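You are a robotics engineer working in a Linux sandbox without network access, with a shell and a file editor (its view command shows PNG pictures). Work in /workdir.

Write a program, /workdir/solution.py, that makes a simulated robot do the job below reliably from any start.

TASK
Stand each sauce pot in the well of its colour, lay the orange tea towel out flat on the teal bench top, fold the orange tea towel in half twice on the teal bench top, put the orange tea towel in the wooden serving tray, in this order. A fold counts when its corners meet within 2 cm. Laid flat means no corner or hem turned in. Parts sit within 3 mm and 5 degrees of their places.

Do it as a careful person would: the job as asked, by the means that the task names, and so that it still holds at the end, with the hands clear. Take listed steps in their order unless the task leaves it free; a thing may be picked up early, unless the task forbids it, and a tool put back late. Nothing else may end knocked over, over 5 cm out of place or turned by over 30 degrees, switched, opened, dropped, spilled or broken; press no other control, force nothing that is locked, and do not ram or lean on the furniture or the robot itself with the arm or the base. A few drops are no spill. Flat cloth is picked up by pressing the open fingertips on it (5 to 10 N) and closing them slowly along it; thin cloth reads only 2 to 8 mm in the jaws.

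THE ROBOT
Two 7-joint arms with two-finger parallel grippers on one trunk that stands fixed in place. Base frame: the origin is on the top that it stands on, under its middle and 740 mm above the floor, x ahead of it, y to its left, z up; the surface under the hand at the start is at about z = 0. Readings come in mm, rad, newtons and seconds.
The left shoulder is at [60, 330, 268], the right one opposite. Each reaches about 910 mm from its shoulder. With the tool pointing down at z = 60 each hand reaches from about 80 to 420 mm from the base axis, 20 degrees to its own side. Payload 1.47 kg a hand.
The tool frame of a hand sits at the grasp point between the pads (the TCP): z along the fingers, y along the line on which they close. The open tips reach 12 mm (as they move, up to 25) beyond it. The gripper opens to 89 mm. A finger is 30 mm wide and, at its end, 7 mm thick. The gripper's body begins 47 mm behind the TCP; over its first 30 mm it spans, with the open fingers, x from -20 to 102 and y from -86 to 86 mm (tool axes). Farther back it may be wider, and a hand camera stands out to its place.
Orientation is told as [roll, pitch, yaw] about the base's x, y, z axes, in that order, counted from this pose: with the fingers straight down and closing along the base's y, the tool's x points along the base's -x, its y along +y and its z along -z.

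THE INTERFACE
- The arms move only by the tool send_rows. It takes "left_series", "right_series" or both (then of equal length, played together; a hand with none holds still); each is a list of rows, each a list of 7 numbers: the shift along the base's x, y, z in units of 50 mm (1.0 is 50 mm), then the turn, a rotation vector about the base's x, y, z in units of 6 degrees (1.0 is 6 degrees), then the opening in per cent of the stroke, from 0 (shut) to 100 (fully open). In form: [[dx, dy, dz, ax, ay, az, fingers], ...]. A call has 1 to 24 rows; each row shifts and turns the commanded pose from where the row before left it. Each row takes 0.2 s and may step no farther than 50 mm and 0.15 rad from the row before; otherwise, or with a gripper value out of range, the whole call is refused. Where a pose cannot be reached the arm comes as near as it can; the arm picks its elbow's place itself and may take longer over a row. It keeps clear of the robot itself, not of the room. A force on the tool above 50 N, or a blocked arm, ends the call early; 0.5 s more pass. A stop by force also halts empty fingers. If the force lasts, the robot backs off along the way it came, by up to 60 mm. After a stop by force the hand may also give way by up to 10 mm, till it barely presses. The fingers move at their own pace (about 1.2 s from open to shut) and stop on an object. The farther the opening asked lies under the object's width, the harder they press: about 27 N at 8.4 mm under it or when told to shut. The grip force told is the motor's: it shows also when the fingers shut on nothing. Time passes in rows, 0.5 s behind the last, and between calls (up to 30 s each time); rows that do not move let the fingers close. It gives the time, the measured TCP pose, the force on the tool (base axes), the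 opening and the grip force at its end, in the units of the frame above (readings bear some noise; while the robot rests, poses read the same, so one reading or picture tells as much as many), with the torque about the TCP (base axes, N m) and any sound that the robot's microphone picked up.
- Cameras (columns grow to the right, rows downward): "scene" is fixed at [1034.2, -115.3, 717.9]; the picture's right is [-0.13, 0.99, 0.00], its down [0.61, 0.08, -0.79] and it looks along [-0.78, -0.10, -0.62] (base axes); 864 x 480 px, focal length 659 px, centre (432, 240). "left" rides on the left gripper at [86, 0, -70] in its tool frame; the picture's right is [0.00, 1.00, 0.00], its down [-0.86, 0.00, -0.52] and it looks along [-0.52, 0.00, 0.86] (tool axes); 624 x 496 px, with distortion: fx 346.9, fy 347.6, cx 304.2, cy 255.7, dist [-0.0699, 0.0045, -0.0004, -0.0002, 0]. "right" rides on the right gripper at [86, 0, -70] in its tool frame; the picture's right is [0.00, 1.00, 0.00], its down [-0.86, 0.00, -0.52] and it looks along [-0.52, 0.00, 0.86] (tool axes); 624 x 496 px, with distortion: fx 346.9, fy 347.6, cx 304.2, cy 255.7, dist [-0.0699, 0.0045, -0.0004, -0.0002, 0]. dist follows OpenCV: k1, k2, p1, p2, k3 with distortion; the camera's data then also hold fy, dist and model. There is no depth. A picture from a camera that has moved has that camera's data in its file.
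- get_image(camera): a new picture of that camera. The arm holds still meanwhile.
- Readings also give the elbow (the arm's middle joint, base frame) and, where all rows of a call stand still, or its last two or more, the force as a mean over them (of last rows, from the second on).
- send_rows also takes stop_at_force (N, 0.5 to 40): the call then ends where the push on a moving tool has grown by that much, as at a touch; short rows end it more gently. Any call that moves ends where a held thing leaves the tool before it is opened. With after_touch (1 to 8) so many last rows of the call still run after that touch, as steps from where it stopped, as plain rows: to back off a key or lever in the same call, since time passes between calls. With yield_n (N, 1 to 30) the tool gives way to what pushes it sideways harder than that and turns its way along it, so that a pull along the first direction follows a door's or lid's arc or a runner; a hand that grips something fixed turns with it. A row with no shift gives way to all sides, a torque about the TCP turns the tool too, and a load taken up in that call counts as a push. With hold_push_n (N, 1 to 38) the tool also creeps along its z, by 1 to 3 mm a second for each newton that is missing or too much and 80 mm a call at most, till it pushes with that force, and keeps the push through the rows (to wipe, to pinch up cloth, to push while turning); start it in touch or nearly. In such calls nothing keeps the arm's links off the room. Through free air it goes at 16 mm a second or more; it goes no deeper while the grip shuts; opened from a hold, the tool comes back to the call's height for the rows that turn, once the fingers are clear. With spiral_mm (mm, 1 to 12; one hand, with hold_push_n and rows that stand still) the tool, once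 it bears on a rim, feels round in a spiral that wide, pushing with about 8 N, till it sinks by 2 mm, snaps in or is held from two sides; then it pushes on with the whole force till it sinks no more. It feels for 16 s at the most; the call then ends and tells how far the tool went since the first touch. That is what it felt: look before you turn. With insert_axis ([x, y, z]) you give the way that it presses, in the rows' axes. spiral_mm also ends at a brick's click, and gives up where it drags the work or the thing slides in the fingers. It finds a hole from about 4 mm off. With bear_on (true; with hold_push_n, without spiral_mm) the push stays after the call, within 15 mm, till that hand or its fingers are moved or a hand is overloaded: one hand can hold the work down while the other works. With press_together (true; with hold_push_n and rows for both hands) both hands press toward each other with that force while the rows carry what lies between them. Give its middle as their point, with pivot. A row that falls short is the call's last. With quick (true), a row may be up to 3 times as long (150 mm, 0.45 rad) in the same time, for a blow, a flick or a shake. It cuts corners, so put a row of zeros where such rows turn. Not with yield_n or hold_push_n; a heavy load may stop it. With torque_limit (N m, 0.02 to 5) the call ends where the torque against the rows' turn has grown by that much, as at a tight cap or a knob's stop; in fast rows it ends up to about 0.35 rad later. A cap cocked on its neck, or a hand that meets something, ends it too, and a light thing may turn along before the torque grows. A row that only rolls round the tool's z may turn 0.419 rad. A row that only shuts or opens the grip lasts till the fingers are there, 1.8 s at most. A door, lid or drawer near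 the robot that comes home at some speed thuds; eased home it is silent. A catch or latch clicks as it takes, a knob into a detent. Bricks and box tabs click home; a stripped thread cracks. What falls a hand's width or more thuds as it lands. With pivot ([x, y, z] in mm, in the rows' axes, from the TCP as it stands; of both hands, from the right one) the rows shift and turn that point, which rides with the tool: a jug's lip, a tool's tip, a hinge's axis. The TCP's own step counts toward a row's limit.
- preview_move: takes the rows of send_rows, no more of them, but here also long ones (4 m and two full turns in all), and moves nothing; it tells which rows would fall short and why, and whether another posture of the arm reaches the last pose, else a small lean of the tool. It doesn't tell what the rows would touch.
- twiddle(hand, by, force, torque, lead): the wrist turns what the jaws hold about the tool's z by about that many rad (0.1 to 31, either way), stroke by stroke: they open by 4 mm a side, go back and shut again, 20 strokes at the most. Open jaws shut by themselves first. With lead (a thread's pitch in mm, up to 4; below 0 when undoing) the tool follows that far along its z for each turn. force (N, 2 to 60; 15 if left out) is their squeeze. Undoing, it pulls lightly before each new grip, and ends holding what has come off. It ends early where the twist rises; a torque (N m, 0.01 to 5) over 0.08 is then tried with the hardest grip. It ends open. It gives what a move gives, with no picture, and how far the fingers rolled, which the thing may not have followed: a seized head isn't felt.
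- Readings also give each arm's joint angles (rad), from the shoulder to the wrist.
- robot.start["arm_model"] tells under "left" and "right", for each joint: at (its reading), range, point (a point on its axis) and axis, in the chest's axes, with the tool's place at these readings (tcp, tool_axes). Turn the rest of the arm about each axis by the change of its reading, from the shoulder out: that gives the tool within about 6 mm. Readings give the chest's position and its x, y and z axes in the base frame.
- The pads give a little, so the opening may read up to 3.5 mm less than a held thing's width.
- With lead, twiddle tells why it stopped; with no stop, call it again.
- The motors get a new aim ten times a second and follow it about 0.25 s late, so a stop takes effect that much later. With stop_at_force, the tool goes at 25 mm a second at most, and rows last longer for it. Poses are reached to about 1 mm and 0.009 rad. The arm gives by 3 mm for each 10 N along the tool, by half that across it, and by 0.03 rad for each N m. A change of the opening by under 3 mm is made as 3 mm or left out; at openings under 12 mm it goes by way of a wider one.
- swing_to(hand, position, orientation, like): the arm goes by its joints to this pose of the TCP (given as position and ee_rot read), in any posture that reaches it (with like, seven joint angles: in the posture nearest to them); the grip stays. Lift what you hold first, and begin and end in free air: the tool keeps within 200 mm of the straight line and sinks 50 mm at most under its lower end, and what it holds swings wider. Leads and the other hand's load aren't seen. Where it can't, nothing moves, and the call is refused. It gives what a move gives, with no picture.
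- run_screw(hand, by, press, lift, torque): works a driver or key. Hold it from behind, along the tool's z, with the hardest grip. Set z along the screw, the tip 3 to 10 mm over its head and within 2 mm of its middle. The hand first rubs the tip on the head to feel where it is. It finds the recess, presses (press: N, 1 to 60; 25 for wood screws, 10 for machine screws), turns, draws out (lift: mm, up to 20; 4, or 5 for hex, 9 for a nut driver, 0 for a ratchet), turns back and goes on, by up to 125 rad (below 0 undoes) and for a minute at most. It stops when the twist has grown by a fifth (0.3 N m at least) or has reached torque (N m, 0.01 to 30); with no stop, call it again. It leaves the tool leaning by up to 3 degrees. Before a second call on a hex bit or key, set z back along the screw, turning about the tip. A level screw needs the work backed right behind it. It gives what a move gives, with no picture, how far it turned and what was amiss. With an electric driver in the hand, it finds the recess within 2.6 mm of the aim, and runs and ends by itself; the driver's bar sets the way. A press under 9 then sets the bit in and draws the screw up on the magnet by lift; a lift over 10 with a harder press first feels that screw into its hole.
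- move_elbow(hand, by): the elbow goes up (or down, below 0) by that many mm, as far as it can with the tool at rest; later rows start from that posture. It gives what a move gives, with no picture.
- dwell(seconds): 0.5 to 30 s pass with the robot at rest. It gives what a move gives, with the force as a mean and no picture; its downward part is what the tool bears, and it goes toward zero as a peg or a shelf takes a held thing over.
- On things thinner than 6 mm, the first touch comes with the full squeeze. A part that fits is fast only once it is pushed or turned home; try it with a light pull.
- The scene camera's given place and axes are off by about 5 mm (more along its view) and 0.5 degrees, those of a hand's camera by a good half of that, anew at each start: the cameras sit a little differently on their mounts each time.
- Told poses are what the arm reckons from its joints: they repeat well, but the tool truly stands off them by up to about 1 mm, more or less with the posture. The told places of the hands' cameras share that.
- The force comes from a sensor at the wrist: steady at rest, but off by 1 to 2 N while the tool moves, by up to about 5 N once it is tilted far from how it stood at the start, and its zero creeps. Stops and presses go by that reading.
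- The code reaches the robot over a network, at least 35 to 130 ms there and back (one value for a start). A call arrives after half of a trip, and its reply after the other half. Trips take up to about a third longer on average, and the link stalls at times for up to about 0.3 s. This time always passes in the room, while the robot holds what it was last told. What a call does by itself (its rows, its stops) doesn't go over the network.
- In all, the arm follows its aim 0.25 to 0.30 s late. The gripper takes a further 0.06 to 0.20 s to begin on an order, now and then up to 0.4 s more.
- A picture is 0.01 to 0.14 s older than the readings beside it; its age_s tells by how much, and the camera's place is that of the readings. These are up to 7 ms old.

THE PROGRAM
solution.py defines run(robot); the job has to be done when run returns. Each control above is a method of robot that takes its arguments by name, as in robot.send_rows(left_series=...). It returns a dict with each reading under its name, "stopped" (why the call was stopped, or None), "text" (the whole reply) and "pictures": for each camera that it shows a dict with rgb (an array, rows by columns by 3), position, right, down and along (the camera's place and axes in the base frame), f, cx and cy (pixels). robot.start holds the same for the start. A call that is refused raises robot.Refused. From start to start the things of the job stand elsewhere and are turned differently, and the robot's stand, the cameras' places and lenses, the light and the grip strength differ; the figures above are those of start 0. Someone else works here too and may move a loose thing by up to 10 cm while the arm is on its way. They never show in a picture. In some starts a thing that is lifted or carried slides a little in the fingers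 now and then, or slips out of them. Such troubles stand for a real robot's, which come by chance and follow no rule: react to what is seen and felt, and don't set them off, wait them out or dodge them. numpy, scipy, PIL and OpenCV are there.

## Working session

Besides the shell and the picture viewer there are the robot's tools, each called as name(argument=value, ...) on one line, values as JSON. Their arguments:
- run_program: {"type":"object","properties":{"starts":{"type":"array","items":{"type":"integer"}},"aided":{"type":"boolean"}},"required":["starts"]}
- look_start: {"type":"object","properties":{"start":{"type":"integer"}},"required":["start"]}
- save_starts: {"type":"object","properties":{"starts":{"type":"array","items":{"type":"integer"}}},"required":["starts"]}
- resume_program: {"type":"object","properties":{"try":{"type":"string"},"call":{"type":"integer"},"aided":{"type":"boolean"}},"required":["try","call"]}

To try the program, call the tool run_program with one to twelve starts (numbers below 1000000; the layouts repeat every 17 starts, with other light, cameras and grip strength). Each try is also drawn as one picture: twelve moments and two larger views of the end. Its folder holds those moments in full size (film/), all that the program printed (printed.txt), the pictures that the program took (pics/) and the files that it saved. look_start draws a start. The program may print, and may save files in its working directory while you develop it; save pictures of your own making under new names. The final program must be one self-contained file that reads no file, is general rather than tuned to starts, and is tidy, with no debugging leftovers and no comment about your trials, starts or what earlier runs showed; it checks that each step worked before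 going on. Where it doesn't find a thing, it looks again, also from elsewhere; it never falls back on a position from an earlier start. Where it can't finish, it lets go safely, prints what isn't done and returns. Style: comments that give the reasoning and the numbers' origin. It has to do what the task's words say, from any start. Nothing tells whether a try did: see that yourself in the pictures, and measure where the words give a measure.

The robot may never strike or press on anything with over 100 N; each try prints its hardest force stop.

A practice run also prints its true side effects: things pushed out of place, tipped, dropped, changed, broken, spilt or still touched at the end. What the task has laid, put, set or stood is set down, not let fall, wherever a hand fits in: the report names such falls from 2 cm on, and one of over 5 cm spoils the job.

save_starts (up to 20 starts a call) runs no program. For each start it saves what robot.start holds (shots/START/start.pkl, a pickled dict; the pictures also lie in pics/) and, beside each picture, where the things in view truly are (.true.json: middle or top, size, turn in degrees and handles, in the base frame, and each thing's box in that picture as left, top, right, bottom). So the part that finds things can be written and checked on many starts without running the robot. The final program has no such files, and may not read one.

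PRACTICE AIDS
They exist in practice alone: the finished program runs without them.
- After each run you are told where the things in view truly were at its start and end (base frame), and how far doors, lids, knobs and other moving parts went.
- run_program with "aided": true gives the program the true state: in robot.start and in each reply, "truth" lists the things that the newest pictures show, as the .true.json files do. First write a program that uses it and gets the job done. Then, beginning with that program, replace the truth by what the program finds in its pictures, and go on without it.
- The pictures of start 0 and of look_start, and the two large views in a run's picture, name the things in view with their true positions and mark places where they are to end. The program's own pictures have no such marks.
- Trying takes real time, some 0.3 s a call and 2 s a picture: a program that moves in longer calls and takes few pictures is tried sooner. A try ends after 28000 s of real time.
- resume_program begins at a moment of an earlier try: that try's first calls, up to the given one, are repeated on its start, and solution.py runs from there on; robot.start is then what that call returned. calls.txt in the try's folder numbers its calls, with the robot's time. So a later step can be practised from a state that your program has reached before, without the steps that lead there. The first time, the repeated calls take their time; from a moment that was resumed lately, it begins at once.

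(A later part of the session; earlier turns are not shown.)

```bash
cd /workdir; cat dev/p4_towel.py
```

```text
# ------------------------------------------------------------ handling cloth

AHEAD = np.array([1.0, 0.0])
PINCH_GAP = 40.0
# A pinch leaves a lasting kink in an edge that it takes along. So a hem is pinched a
# whole gap inside, and three finger half-widths from its end.
HEM_IN, END_IN = 40.0, 45.0


def dip_of(pose, way):
    """The angle by which the finger that is ahead along `way` stands lower than the other."""
    return pose.lean[1] * (-1 if way @ direction(pose.yaw + 90) > 0 else 1)


def dipped(pose, place, gap, way, dip):
    """The hand turned to that dip, with its lower fingertip at the height of `place`."""
    pose = Pose(place, pose.yaw, (pose.lean[0], dip_of(Pose(place, pose.yaw, (0, dip)), way)))
    return pose.moved((gap / 2 + 7) * abs(np.sin(np.radians(dip))) * UP - tip_length(gap) * pose.axes[:, 2])


class ClothHands(PotJob):
    """Pinching, lifting and laying. The lead hand is the one on the towel's side of
    the bench, the aid is the other. Places are those of the fingertips."""

    def choose_sides(self):
        if not self.heap:
            self.survey()
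        if not self.heap:
            raise GiveUp("the towel was not found")
        self.lead = "right" if self.heap[0][1] < self.tray.middle[1] else "left"
        self.aid = other(self.lead)
        self.side = np.array([0.0, np.sign(self.shoulder[self.lead][1])])
        self.yaw = heading(-self.side)   # both hands close across the towel's length
        self.last_seen, self.heap = np.array(self.heap[0][:2]), []   # no longer a thing to keep off
        self.middle = self.work_area()

    def tips(self, hand):
        pose = self.pose(hand)
        return pose.p + tip_length(self.opening(hand)) * pose.axes[:, 2]

    def tips_allowed(self, hand, place):
        """The robot keeps a hand 190 mm from the other arm's shoulder, and off its own foot."""
        return (dist(place[:2], self.shoulder[other(hand)][:2]) > (200 if place[2] > 130 else 188)
                and dist(place[:2], self.shoulder[hand][:2]) > 135)

    def tips_at(self, hand, place, yaw, gap=0.0, drift=70.0):
        """The pose with the fingertips there that leans least, from or toward the shoulder.
        Two hands on one cloth cannot stop to swivel, so an elbow needs room to `drift`."""
        if not self.tips_allowed(hand, place):
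            return None
        outward = direction(self.bearing(hand, place))
        best, least = None, np.inf
        for lean in sorted(range(-44, 57, 4), key=abs):
            if abs(lean) >= least:
                break
            pose = Pose.leaning(np.zeros(3), yaw, lean * outward)
            pose = pose.to(place - tip_length(gap) * pose.axes[:, 2])
            cost = abs(lean) + max(0.0, REAR_PLANNED + drift - self.rear(hand, pose)) / 2
            if cost < least and self.in_reach(hand, pose):
                best, least = pose, cost
        return best

    def pinch_pose(self, hand, place, yaw, gap=PINCH_GAP):
        """The hand just over the cloth, in reach also 65 mm higher. It may lean a little,
        but only about the line on which it closes, so that both tips press alike."""
        for lean in (0, -7, 7, -14, 14, -21, 21) if self.tips_allowed(hand, at(place, 0)) else ():
            pose = Pose(np.zeros(3), yaw, (lean, 0))
            pose = pose.to(at(place, 10) - tip_length(gap) * pose.axes[:, 2])
            if self.in_reach(hand, pose) and self.in_reach(hand, pose.moved(65 * UP)) and self.clearance(pose, gap) > 3:
                return pose
        return None

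    def either_way(self, hand, place, yaw, gap=PINCH_GAP):
        """The same for a pinch on its own, where a half turn of the hand makes no difference."""
        poses = filter(None, (self.pinch_pose(hand, place, yaw + turn, gap) for turn in (0, 180)))
        return min(poses, key=lambda p: abs(p.lean[0]), default=None)

    def work_area(self):
        """The middle of the best place for the flat towel: inside the bench, clear of
        the tray and the arms' feet, and in easy reach of both hands."""
        def cramp(middle):
            flat = rectangle(middle, 0, np.array([SHORT, LONG]))
            start = middle + 160 * AHEAD
            swept = np.concatenate([np.linspace(p - LONG / 2 * self.side, p + LONG / 2 * self.side, 9)
                                    for p in np.linspace(start, middle - SHORT / 2 * AHEAD, 5)])
            margins = (depth_in(self.bench, flat).min() + 20, self.room_at(at(swept, 5)),
                       depth_in(self.bench, start) + 25, depth_in(self.bench, middle + 260 * self.side) + 20)
            return sum(max(0.0, 55 - m) ** 2 for m in margins) / 40

        def strain(middle):
            points = [at(middle + x * AHEAD, z) for x, z in ((180, 260), (-130, 5), (-145, 260), (140, 5))]
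            goals = [(hand, point + at(s * self.side, 0)) for point in points
                     for hand, s in ((self.aid, -170), (self.lead, 155), (self.lead, 250))]
            goals += [(hand, at(middle + s * self.side + x * AHEAD, z)) for x in (-110, 110) for z in (5, 70)
                      for hand, s in ((self.aid, -160), (self.lead, 160))]
            goals += [(self.lead, at(middle + x * AHEAD, 5)) for x in (-70, 70)]
            poses = [self.tips_at(hand, place, self.yaw) for hand, place in goals]
            return sum(60 if p is None else np.linalg.norm(p.lean) / (4 if p.p[2] < 150 else 8) for p in poses)

        places = [p for p in self.bench_places(15.0) if p[0] > 280 and -30 < p @ self.side < 520
                  and depth_in(self.bench, p) > SHORT / 2]
        costs = np.array([cramp(p) for p in places])
        best, least = None, np.inf
        for k in np.argsort(costs):
            if costs[k] >= least:
                break
            total = costs[k] + strain(places[k])
            best, least = (places[k], total) if total < least else (best, least)
        if best is None:
            raise GiveUp("no room was found to spread the towel")
        LOG("area", 1, best, least, cramp(best))
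        return best

    def tip_poses(self, paths):
        """Poses that take the fingertips through way points, given for each hand as
        (place, yaw); None if one of them is out of reach."""
        here = {h: np.r_[self.tips(h), self.pose(h).yaw] for h in paths}
        poses = {h: [] for h in paths}
        for goals in zip(*paths.values()):
            there = {h: np.r_[p, self.unwound(h, Pose(p, yaw)).yaw] for h, (p, yaw) in zip(paths, goals)}
            # The lean that keeps a pose in reach changes along the way.
            count = int(max(dist(here[h], there[h]) for h in paths) / 70) + 1
            for h in paths:
                poses[h] += [self.tips_at(h, x[:3], x[3], self.gap[h]) for x in np.linspace(here[h], there[h], count + 1)[1:]]
            here = there
        return poses if all(map(all, poses.values())) else None

    def go(self, paths, step=48.0, **options):
        """Moves the fingertips through such way points; tells whether they got there. An
        elbow is not swivelled while the cloth may be taut between the hands."""
        poses = self.tip_poses(paths)
        if poses is None:
            LOG("   UNREACHABLE", [(h, [p for p, _ in path]) for h, path in paths.items()])
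            return False
        for hand in poses:
            if not self.has_cloth(other(hand)):
                self.prepare(hand, poses[hand])
        return not self.move(poses, step, **options) and all(self.off(h, poses[h][-1]) < 15 for h in poses)

    def haul(self, paths, step=48.0):
        """The same with cloth in the hands; tells also whether they still have it."""
        return self.go(paths, step) and all(map(self.has_cloth, paths))

    def shifted(self, hands, *steps):
        """Way points for these hands alike, from (shift along the bench, height) pairs."""
        return {h: [(at(self.tips(h)[:2] + shift, z), self.pose(h).yaw) for shift, z in steps] for h in hands}

    def lift(self, hands, z, step=30.0):
        return self.go({h: [(at(self.tips(h), max(z, self.tips(h)[2])), self.pose(h).yaw)] for h in hands}, step)

    def has_cloth(self, hand):
        return self.gap[hand] == 0 and self.opening(hand) > 1.2   # one layer reads 2.5 mm

    def stand_off(self, hand):
        """Takes an empty hand just out of the towel's space, toward its own side."""
        outward = self.side if hand == self.lead else -self.side
        place = at((420, self.last_seen[1]) + 370 * outward, 230)
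        if (self.tips(hand) - place)[:2] @ outward < -20:
            self.gap[hand] = PINCH_GAP
            goal = self.tips_at(hand, place, self.yaw, PINCH_GAP)
            if goal is None or not self.travel(hand, goal):
                self.park(hand)

    def see_from(self, hand, place, distance, yaw=180.0, z=2.0):
        """The towel's outline from above that place; by default with the picture's long
        side along the towel's length."""
        self.gap[hand] = STROKE
        for turn, lean in itertools.product((0, 20, -20, 45, -45), (0, 12, -12, -24, -36)):
            twist = wrap(yaw + turn - self.bearing(hand, place) - 180)
            pose = self.viewpoint(hand, at(place, z), distance, twist, lean)
            if self.in_reach(hand, pose) and self.clearance(pose, STROKE) > 10 and self.travel(hand, pose):
                return self.outline_now(hand, z)
        self.park(hand)
        return None

    def outline_now(self, hand, z=2.0):
        seen = Outline(self.look(hand), self.bench, self.tray, z)
        LOG("  pic", "#%d" % self.pics, hand, "t", self.now["time"], seen.found and (seen.share, seen.box, seen.spans.min(1), seen.spans.max(1), seen.cuts, seen.free.mean()), TRUE(self, "towel"))
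        return seen if seen.found else None

    def see_towel(self, distance=480.0, z=2.0):
        """The whole towel; it is looked for again if it is not, or only partly, in view."""
        seen = None
        for attempt in range(3):
            self.stand_off(self.aid)
            seen = self.see_from(self.lead, self.last_seen, distance + 30 * attempt, z=z)
            if seen is not None:
                moved, self.last_seen = dist(seen.middle, self.last_seen), seen.middle
                if seen.free.mean() > 0.8 and moved < 70 or moved < 25:
                    return seen
            elif attempt < 2:
                self.survey()
                self.choose_sides()
        if seen is None:
            raise GiveUp("the towel was not found")
        return seen

    def come_down(self, poses, gap, seen=None):
        """Takes the hands to these poses from above. Just before, a look tells whether
        the towel still lies as it was `seen`, since someone may have moved it."""
        self.gap.update(dict.fromkeys(poses, gap))
        if not all(pose and self.travel(h, pose.moved(65 * UP)) for h, pose in poses.items()):
            LOG("   no come_down", [(h, p and p.p) for h, p in poses.items()])
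            return False
        if seen is not None and not seen.still_fits(self.look(list(poses)[-1])):
            LOG("   MOVED")
            return False
        return not self.move(poses, 20.0)

    def rub(self, hands, push, way, *steps):
        """Presses the tips down with that force, which takes a second, and keeps it through
        the steps. Each is (run along `way`, gap, dip, count of rows)."""
        series = {}
        for hand in hands:
            here = self.pose(hand)
            states = [np.array([0.0, self.gap[hand], dip_of(here, way)])] * 6
            for run, gap, dip, count in steps:
                states += list(np.linspace(states[-1], (states[-1][0] + run, gap, dip), count + 1)[1:])
            poses = [dipped(here, at(run * way, 0), gap, way, dip) for run, gap, dip in states]
            series[hand] = [row(a, b, state[1]) for a, b, state in zip(poses, poses[1:], states[1:])]
            self.gap[hand] = states[-1][1]
        return not self.send(series, hold_push_n=push)

    def close_on(self, hands, way=AHEAD, steps=((0.0, 0.0, 0.0, 4),), push=7.0):
        """Presses the open tips on the cloth and closes them slowly along it. Tells whether
        each hand then has cloth; if not, all let go."""
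        self.rub(hands, push, way, *steps)
        LOG("  pinch", [(h, self.tips(h), self.pose(h).yaw, self.opening(h)) for h in hands], self.now["time"])
        # Rows count from the arm's aim, which under a push lies up to 0.7 mm a newton too deep.
        self.move({h: self.pose(h).moved(0.8 * push * UP) for h in hands})
        caught = all(map(self.has_cloth, hands))
        if not caught:
            self.release(hands)
        return caught

    def pinch(self, poses, seen=None):
        return self.come_down(poses, PINCH_GAP, seen) and self.close_on(poses)

    def release(self, hands, slide=(0.0, 0.0), gap=44.0):
        """Opens the fingers, strokes the pinched ridge out along `slide`, and lifts."""
        if any(self.gap[h] == 0 for h in hands):
            self.grip(dict.fromkeys(hands, gap))
        if np.any(slide):
            any(self.go(self.shifted(hands, (part * slide, 7)), 16.0) for part in (1.0, 0.5))
        if not self.lift(hands, 85.0, 40.0):
            self.move({h: self.pose(h).moved(-50 * self.pose(h).axes[:, 2]) for h in hands}, 40.0)

    def drop_all(self):
        """Lowers whatever cloth the hands hold, if they can in the work area, and lets go."""
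        held = [h for h in HANDS if self.gap[h] == 0]
        if not held:
            return
        if any(self.has_cloth(h) and self.tips(h)[2] > 45 for h in held):
            shift = at(self.middle - np.mean([self.tips(h)[:2] for h in held], axis=0), 0)
            self.go({h: [(self.tips(h) + shift, self.pose(h).yaw)] for h in held})
        low = [h for h in held if self.has_cloth(h) and self.tips(h)[2] > 20]
        if low and self.room_at(np.array([at(self.tips(h), 18) for h in low])) > 25:
            self.go(self.shifted(low, (0.0, 18)), 30.0)
        self.release(held, gap=60.0)


# ------------------------------------------------------ laying the towel flat

def flaws(seen):
    """What the towel lacks to lie flat, in mm: of its length, its width and each corner.
    Flat cloth measures up to 11 mm under its size, and its corners up to 7 mm rounded;
    the least that a hem or a corner turns in is about 15 mm."""
    return np.r_[(LONG, SHORT) - seen.spans.min(axis=1) - 12, seen.cuts - 9].clip(0)


class Flatten(ClothHands):
    """Lifted near both ends of a long hem, the towel hangs flat and can be laid flat. In
    a heap these corners are not to be seen, so gravity finds them: the end that trails
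    last is a corner, the end that trails last from a corner is the opposite one, and when
    the towel is laid from these two the other two stick out."""

    def __init__(self, robot):
        super().__init__(robot)
        self.chance = np.random.default_rng(0)   # so that a repeated try differs a little
        self.trailed = False   # the towel lies as it was trailed, its best end toward the aid
< truncated lines 284-541 >
...crease is a springy loop 20 mm high. A hand that leans by 45 degrees gets one finger
# under it; at 57 its knuckle meets the bench. The hems then hang so far under the fingertips.
CREASE_LEAN, CREASE_GAP, HANG = 45.0, 32.0, 192.0

# The fingertips' run and height that lay it from there. The hems fan out, and the front one
# is tucked under unless they are first drawn along the bench, just touching, till all trail.
TRAILING = ((-330, HANG + 23), (-310, HANG - 10), (-220, HANG - 18), (-160, 140), (-90, 85), (-40, 45), (0, 11))


def edge_dip(gap, drop):
    """The roll that keeps one fingertip so much lower than the other, up to 10 degrees."""
    return min(10.0, np.degrees(np.arcsin(min(1.0, drop / (gap + 7)))))


def crease_pose(edge, inward, turn, depth, z=1.5):
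    """The hand leaning over a crease, the middle between its tips `depth` mm inside it."""
    return dipped(Pose(np.zeros(3), heading(inward) + turn), at(edge + depth * inward, z), CREASE_GAP, -inward, CREASE_LEAN)


def is_folded(seen, times):
    """Whether the outline is that of the towel folded so many times. Where two corners
    miss each other by 20 mm, a side grows by half of that, or an end by all of it."""
    if times == 0:
        return not flaws(seen).any()
    size = np.array([LONG / times, SHORT / 2])
    return (np.all(seen.spans.max(axis=1) < size + (14, 12)) and np.all(seen.spans.min(axis=1) > size - 28)
            and seen.cuts.max() < 22)


# A step starts from the towel folded so often, seen from that distance with its rim at that height.
Step = namedtuple("Step", "do folds distance z aim")


class TowelJob(Flatten):
    """Folds the flat towel and puts it in the tray."""

    def fold_lengthwise(self, seen):
        """Pinched at both ends of its middle line and lifted, the two halves hang side by
        side, and they stay so when the towel is laid down with a drag."""
        middle, _, size = seen.box
        along, poses = seen.axis(self.side), {}
        for hand, sign in ((self.aid, -1), (self.lead, 1)):
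            rim = seen.points[(seen.points - middle) @ along * sign > size[0] / 2 - 60]
            across = (rim - middle) @ left_of(along)
            spot = middle + sign * (size[0] / 2 - 18) * along + (across.min() + across.max()) / 2 * left_of(along)
            poses[hand] = self.pinch_pose(hand, spot, heading(-along))
        if not self.pinch(poses, seen):
            return False
        # The cloth hangs 125 mm. It is turned square to the bench on the way up.
        half = dist(*(self.tips(h)[:2] for h in HANDS)) / 2 * self.side
        crease = self.last_seen = self.middle - 67 * AHEAD

        def both(*steps):
            return {h: [(at(crease + back * AHEAD + sign * half, z), self.yaw) for back, z in steps]
                    for h, sign in ((self.aid, -1), (self.lead, 1))}

        if not (self.lift(HANDS, 165.0, 25.0) and self.haul(both((170, 165)), 25.0)
                and self.haul(both((150, 125), (0, 7)), 16.0)):
            return False
        self.release(HANDS, -45 * AHEAD, 32.0)
        self.last_seen = self.middle
        return True

    def edge_pose(self, hand, edge, inward, turn):
        """The hand astride the middle of an end, its outer finger beside the cloth and
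        lower than the inner one by the cloth's thickness."""
        spot = edge + (EDGE_GAP / 2 - BESIDE) * inward
        pose = self.pinch_pose(hand, spot, heading(inward) + turn, EDGE_GAP)
        return pose and dipped(pose, at(spot, 8 + TWO_LAYERS), EDGE_GAP, -inward, edge_dip(EDGE_GAP, TWO_LAYERS))

    def pinch_edge(self, hand, inward):
        """The hand slides as it closes, so that the inner finger pins both layers while the
        outer one sweeps them up. The lower layer slips away unless both fingers press hard,
        and they share the push only within half a millimetre of roll. So the hand closes in
        steps, and each time the torque tells how to roll for a little more on the inner one."""
        here, gap, drop = self.pose(hand), EDGE_GAP, TWO_LAYERS
        self.send({hand: [row(here, here, gap)] * 2})
        free = self.wrench(hand)

        def stance():
            return dipped(here, at((EDGE_GAP - gap) / 2 * inward, 0), gap, -inward, edge_dip(gap, drop))

        last = stance()
        stopped = self.send({hand: [row(last, last, gap)] * 7}, hold_push_n=EDGE_PUSH)
        trace = []
        for attempt in range(16):
            force, torque = self.wrench(hand) - free
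            moment = 1000 * torque[:2] @ left_of(inward) + tip_length(gap) * force[:2] @ inward
            excess = np.clip(moment / max(force[2], 3.0) / (gap / 2 + 3.5), -1.3, 1.3) + 0.15
            trace.append('%.0f/%.2f:%.2f(%.0f)' % (self.opening(hand), drop, excess, force[2]))
            if stopped or gap < 16:
                break
            drop = max(0.0, drop - 0.35 * excess)
            gap -= 5.0 * (gap < EDGE_GAP or abs(excess) < 0.4 or attempt > 6)
            self.gap[hand], rows, last = gap, [row(last, stance(), gap)], stance()
            stopped = self.send({hand: rows + [row(last, last, gap)] * 3}, hold_push_n=EDGE_PUSH)
        LOG("  balance", " ".join(trace))
        return self.close_on([hand], -inward, [(-gap / 2, 0.0, edge_dip(gap, drop), 3)], push=EDGE_PUSH)

    def fold_across(self, seen):
        """Takes the lead's end of the strip over to the other end, on a flat arc. The held part
        stands up in the fingers; they let go of it, and the rear one strokes it out."""
        way = seen.axis(-self.side)
        edge, far, held = seen.end(-way), seen.end(way), EDGE_GAP - BESIDE
        start, end = edge + held * way, far - (held + 5) * way
        radius = dist(start, end) / 2
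        arc = [at(start + radius * (1 - x) * way, 10 + 0.75 * radius * z) for x, z in direction(np.arange(20.0, 181.0, 20.0))]
        plans = []
        for hand, turn in itertools.product(HANDS, (90, -90)):
            take = self.edge_pose(hand, edge, way, turn)
            poses = [take and self.tips_at(hand, p, take.yaw, drift=10.0) for p in arc + [at(far + 20 * way, 10)]]
            if all(p and self.clearance(p, 44.0) > 8 for p in poses):
                cost = np.mean([np.linalg.norm(p.lean) + abs(self.twist(hand, p)) / 20 for p in poses]) + np.linalg.norm(take.lean)
                plans.append((cost, hand, take, poses[:-1]))
        LOG("FOLD", [(p[0], p[1], p[2].yaw) for p in plans], edge, far, self.now["time"])
        if not plans:
            return self.start_afresh(seen)
        _, hand, take, poses = min(plans, key=lambda p: p[0])
        self.stand_off(other(hand))
        if not (self.come_down({hand: take}, EDGE_GAP, seen) and self.pinch_edge(hand, way)) or self.move({hand: poses}, 25.0):
            return False
        DEBUG_LOOK(self, hand)
        self.last_seen, self.open_end = far - LONG / 4 * way, way
        here, gap = self.pose(hand), 44.0
        place, self.gap[hand] = self.tips(hand)[:2] + gap / 2 * way, gap
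        for run, step in ((-2.0, 4.0), (held + 4, 10.0)):
            self.move({hand: dipped(here, at(place + run * way, 9.0), gap, way, -12.0)}, step)
        self.rub([hand], 6.0, way)
        self.release([hand])
        return True

    def take_crease(self, hand, edge, inward, turn, seen):
        """Grips the last crease by its faces, which shifts no layer. All four read up to 7 mm.
        With too shallow a grip the loop slips out, and with too deep a one it lodges crosswise."""
        depth = 16.0
        if not self.come_down({hand: crease_pose(edge, inward, turn, -6.0, 10.0)}, CREASE_GAP, seen):
            return False
        for step in (3.0, 3.0, 2.0, 2.0):
            self.move({hand: [crease_pose(edge, inward, turn, depth - back) for back in (14, 0)]}, 12.0)
            self.grip({hand: 0.0})
            LOG("  crease", depth, self.opening(hand))
            if 1.2 < self.opening(hand) < 9:
                return True
            depth += step if self.opening(hand) < 9 else -step
            self.grip({hand: CREASE_GAP})
        self.release([hand])
        return False

    def lay_folded(self, seen, landings, turn_over, gap):
        """Lifts the folded towel by its crease and lays it on the easiest of the landings, each
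        a list of way points. Tells whether it did. A hand that leans along the crease
        lets the towel hang askew, so that counts threefold."""
        inward = seen.axis(self.open_end)
        edge = seen.end(-inward)
        plans = []
        for hand, turn, points, run in itertools.product(HANDS, (90, -90), landings, (40, -60)):
            take, way = crease_pose(edge, inward, turn, 0.0), unit((points[-1] - points[0])[:2])
            if not all(self.in_reach(hand, p) and self.clearance(p, CREASE_GAP) > 8 for p in (take, take.moved(75 * UP))):
                continue
            up = [at(edge + 10 * inward, 70), at(edge + run * inward, HANG + 28)]
            poses = [self.tips_at(hand, p, take.yaw, drift=10.0) for p in up]
            poses += [self.tips_at(hand, p, heading(way if turn_over else -way) + turn, drift=10.0) for p in points]
            if all(poses) and self.clearance(poses[-1].moved(15 * UP), gap) > 0:
                twists = [self.twist(hand, p) for p in [take] + poses]
                leans = [3 * abs(p.lean[0]) + abs(p.lean[1]) for p in poses]
                plans.append((np.mean(leans) + (np.ptp(twists) + np.abs(twists).max()) / 30, hand, turn, way, poses))
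        LOG("LAY", turn_over, edge, [(p[0], p[1], p[2], p[3]) for p in sorted(plans, key=lambda p: p[0])[:3]], self.now["time"])
        if not plans:
            raise GiveUp("no hand reaches both the folded towel and its place")
        _, hand, turn, way, poses = min(plans, key=lambda p: p[0])
        LOG("  poses", [(p.p, self.twist(hand, p), p.lean) for p in poses[1:3] + poses[-1:]])
        self.park(other(hand))
        if not self.take_crease(hand, edge, inward, turn, seen) or self.move({hand: poses[:2]}, 30.0):
            return False
        DEBUG_LOOK(self)
        self.load[hand] = np.array(list(itertools.product((-70, 0, 70), (0,), (60, 130, HANG + 15))), float)
        over = self.travel(hand, poses[2], 30.0) and self.has_cloth(hand)
        self.load[hand] = np.zeros((0, 3))
        DEBUG_LOOK(self)
        if over:
            self.prepare(hand, poses[3:])
        if not over or self.move({hand: poses[3:]}, 18.0):
            return False
        # The rear finger stays where it is, and the loop drops behind the other.
        self.gap[hand] = gap
        self.move({hand: poses[-1].moved(at((gap / 2 - 3) * way, 0))}, 4.0)
        self.release([hand])
        self.last_seen, self.open_end = poses[-1].p[:2] - 85 * way, -way
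        return True

    def turn_over(self, seen):
        """The pinch has left the upper end curled up, 20 mm off the lower one. Laid on its
        other face, the towel closes that gap by its weight, and its crease faces the tray."""
        end = self.middle - 110 * self.side
        return self.lay_folded(seen, [[at(end - run * self.side, z) for run, z in TRAILING]], True, 40.0)

    def put_in_tray(self, seen):
        """The towel is drawn in low over an end of the tray, which makes its hems trail."""
        self.stand_pots()   # they are looked at once more, and show where the tray is now
        self.heap = []
        landings = []
        for sign, outside in ((1, BOX[1] / 2 + 35), (-1, SHELF_END + 30)):
            path = ((-outside, HANG + 28), (50 - outside, HANG - 25), (-30, 100), (35, 52), (84, FLOOR_Z + 11))
            landings.append([at(self.tray.middle + sign * run * direction(self.tray.yaw), z) for run, z in path])
        return self.lay_folded(seen, landings, False, 22.0)

    def see_tray(self):
        """The towel's outline in the tray, or None if it is not there."""
        hand = self.nearer_hand(self.tray.middle)
        view = self.look_at(hand, at(self.tray.middle, FLOOR_Z), 340.0)
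        seen = view and Outline(view, self.tray.box, None, FLOOR_Z + 8)
        LOG("  pic", "#%d" % self.pics, hand, "t", self.now["time"], seen and seen.found and (seen.share, seen.box, seen.spans.min(1), seen.spans.max(1), seen.cuts, depth_in(self.tray.box, seen.points).min()), TRUE(self, "towel"))
        return seen if seen and seen.found and seen.share > 0.04 else None

    def take_from_tray(self, seen):
        """Lifts a towel that did not land well back onto the bench."""
        spot = min(seen.cells, key=lambda p: dist(p, self.tray.middle))
        for hand in (self.lead, self.aid):
            low = self.tips_at(hand, at(spot, FLOOR_Z + 6), self.bearing(hand, spot) + 180, PINCH_GAP)
            self.gap[hand] = PINCH_GAP
            self.park(other(hand))
            if low and self.travel(hand, low.moved(90 * UP)):
                self.move({hand: low}, 6.0, stop_at_force=6.0)
                if self.close_on([hand]):
                    self.last_seen = self.middle - 80 * self.side
                    self.lift([hand], 420.0)
                    goal = self.tips_at(hand, at(self.last_seen, 420), self.bearing(hand, self.last_seen) + 180)
                    if goal and self.travel(hand, goal):
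                        self.go(self.shifted([hand], (0.0, 60)), 30.0)
                        self.go(self.shifted([hand], (0.0, 20)), 10.0, stop_at_force=6.0)
                        self.release([hand], gap=60.0)
                return

    def start_afresh(self, seen):
        """Takes the towel by an end and trails it over the work area."""
        self.lays = []
        return False

    def do_towel(self):
        """Each round does a step and then looks whether the towel is as that step should leave
        it, or else as it was before. If it is neither, the work begins again with laying it flat."""
        self.choose_sides()
        steps = [Step(self.flatten, None, 480.0, 2.0, "laid flat"), Step(self.fold_lengthwise, 0, 480.0, 2.0, "folded"),
                 Step(self.fold_across, 1, 460.0, 5.0, "folded twice"), Step(self.turn_over, 2, 330.0, 8.0, "in the tray"),
                 Step(self.put_in_tray, 2, 330.0, 8.0, "in the tray")]
        stage, done = 0, True
        for _ in range(120):
            if stage + done == len(steps):
                seen = self.see_tray()
                if seen and is_folded(seen, 2):
                    LOG("END", self.now["time"], TRUE(self, "towel"))
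                    return
                if seen:
                    self.take_from_tray(seen)
                stage, done = 0, True
            seen = self.see_towel(*steps[stage + done][2:4])
            stage = next((n for n in (stage + done, stage) if n and is_folded(seen, steps[n].folds)), 0)
            LOG("STATE", stage, self.now["time"], seen.face() if stage else "")
            done = steps[stage].do(seen) or stage == 0
            self.drop_all()
            DEBUG_LIMIT(self)
        raise GiveUp("the towel is not " + steps[stage].aim)
```

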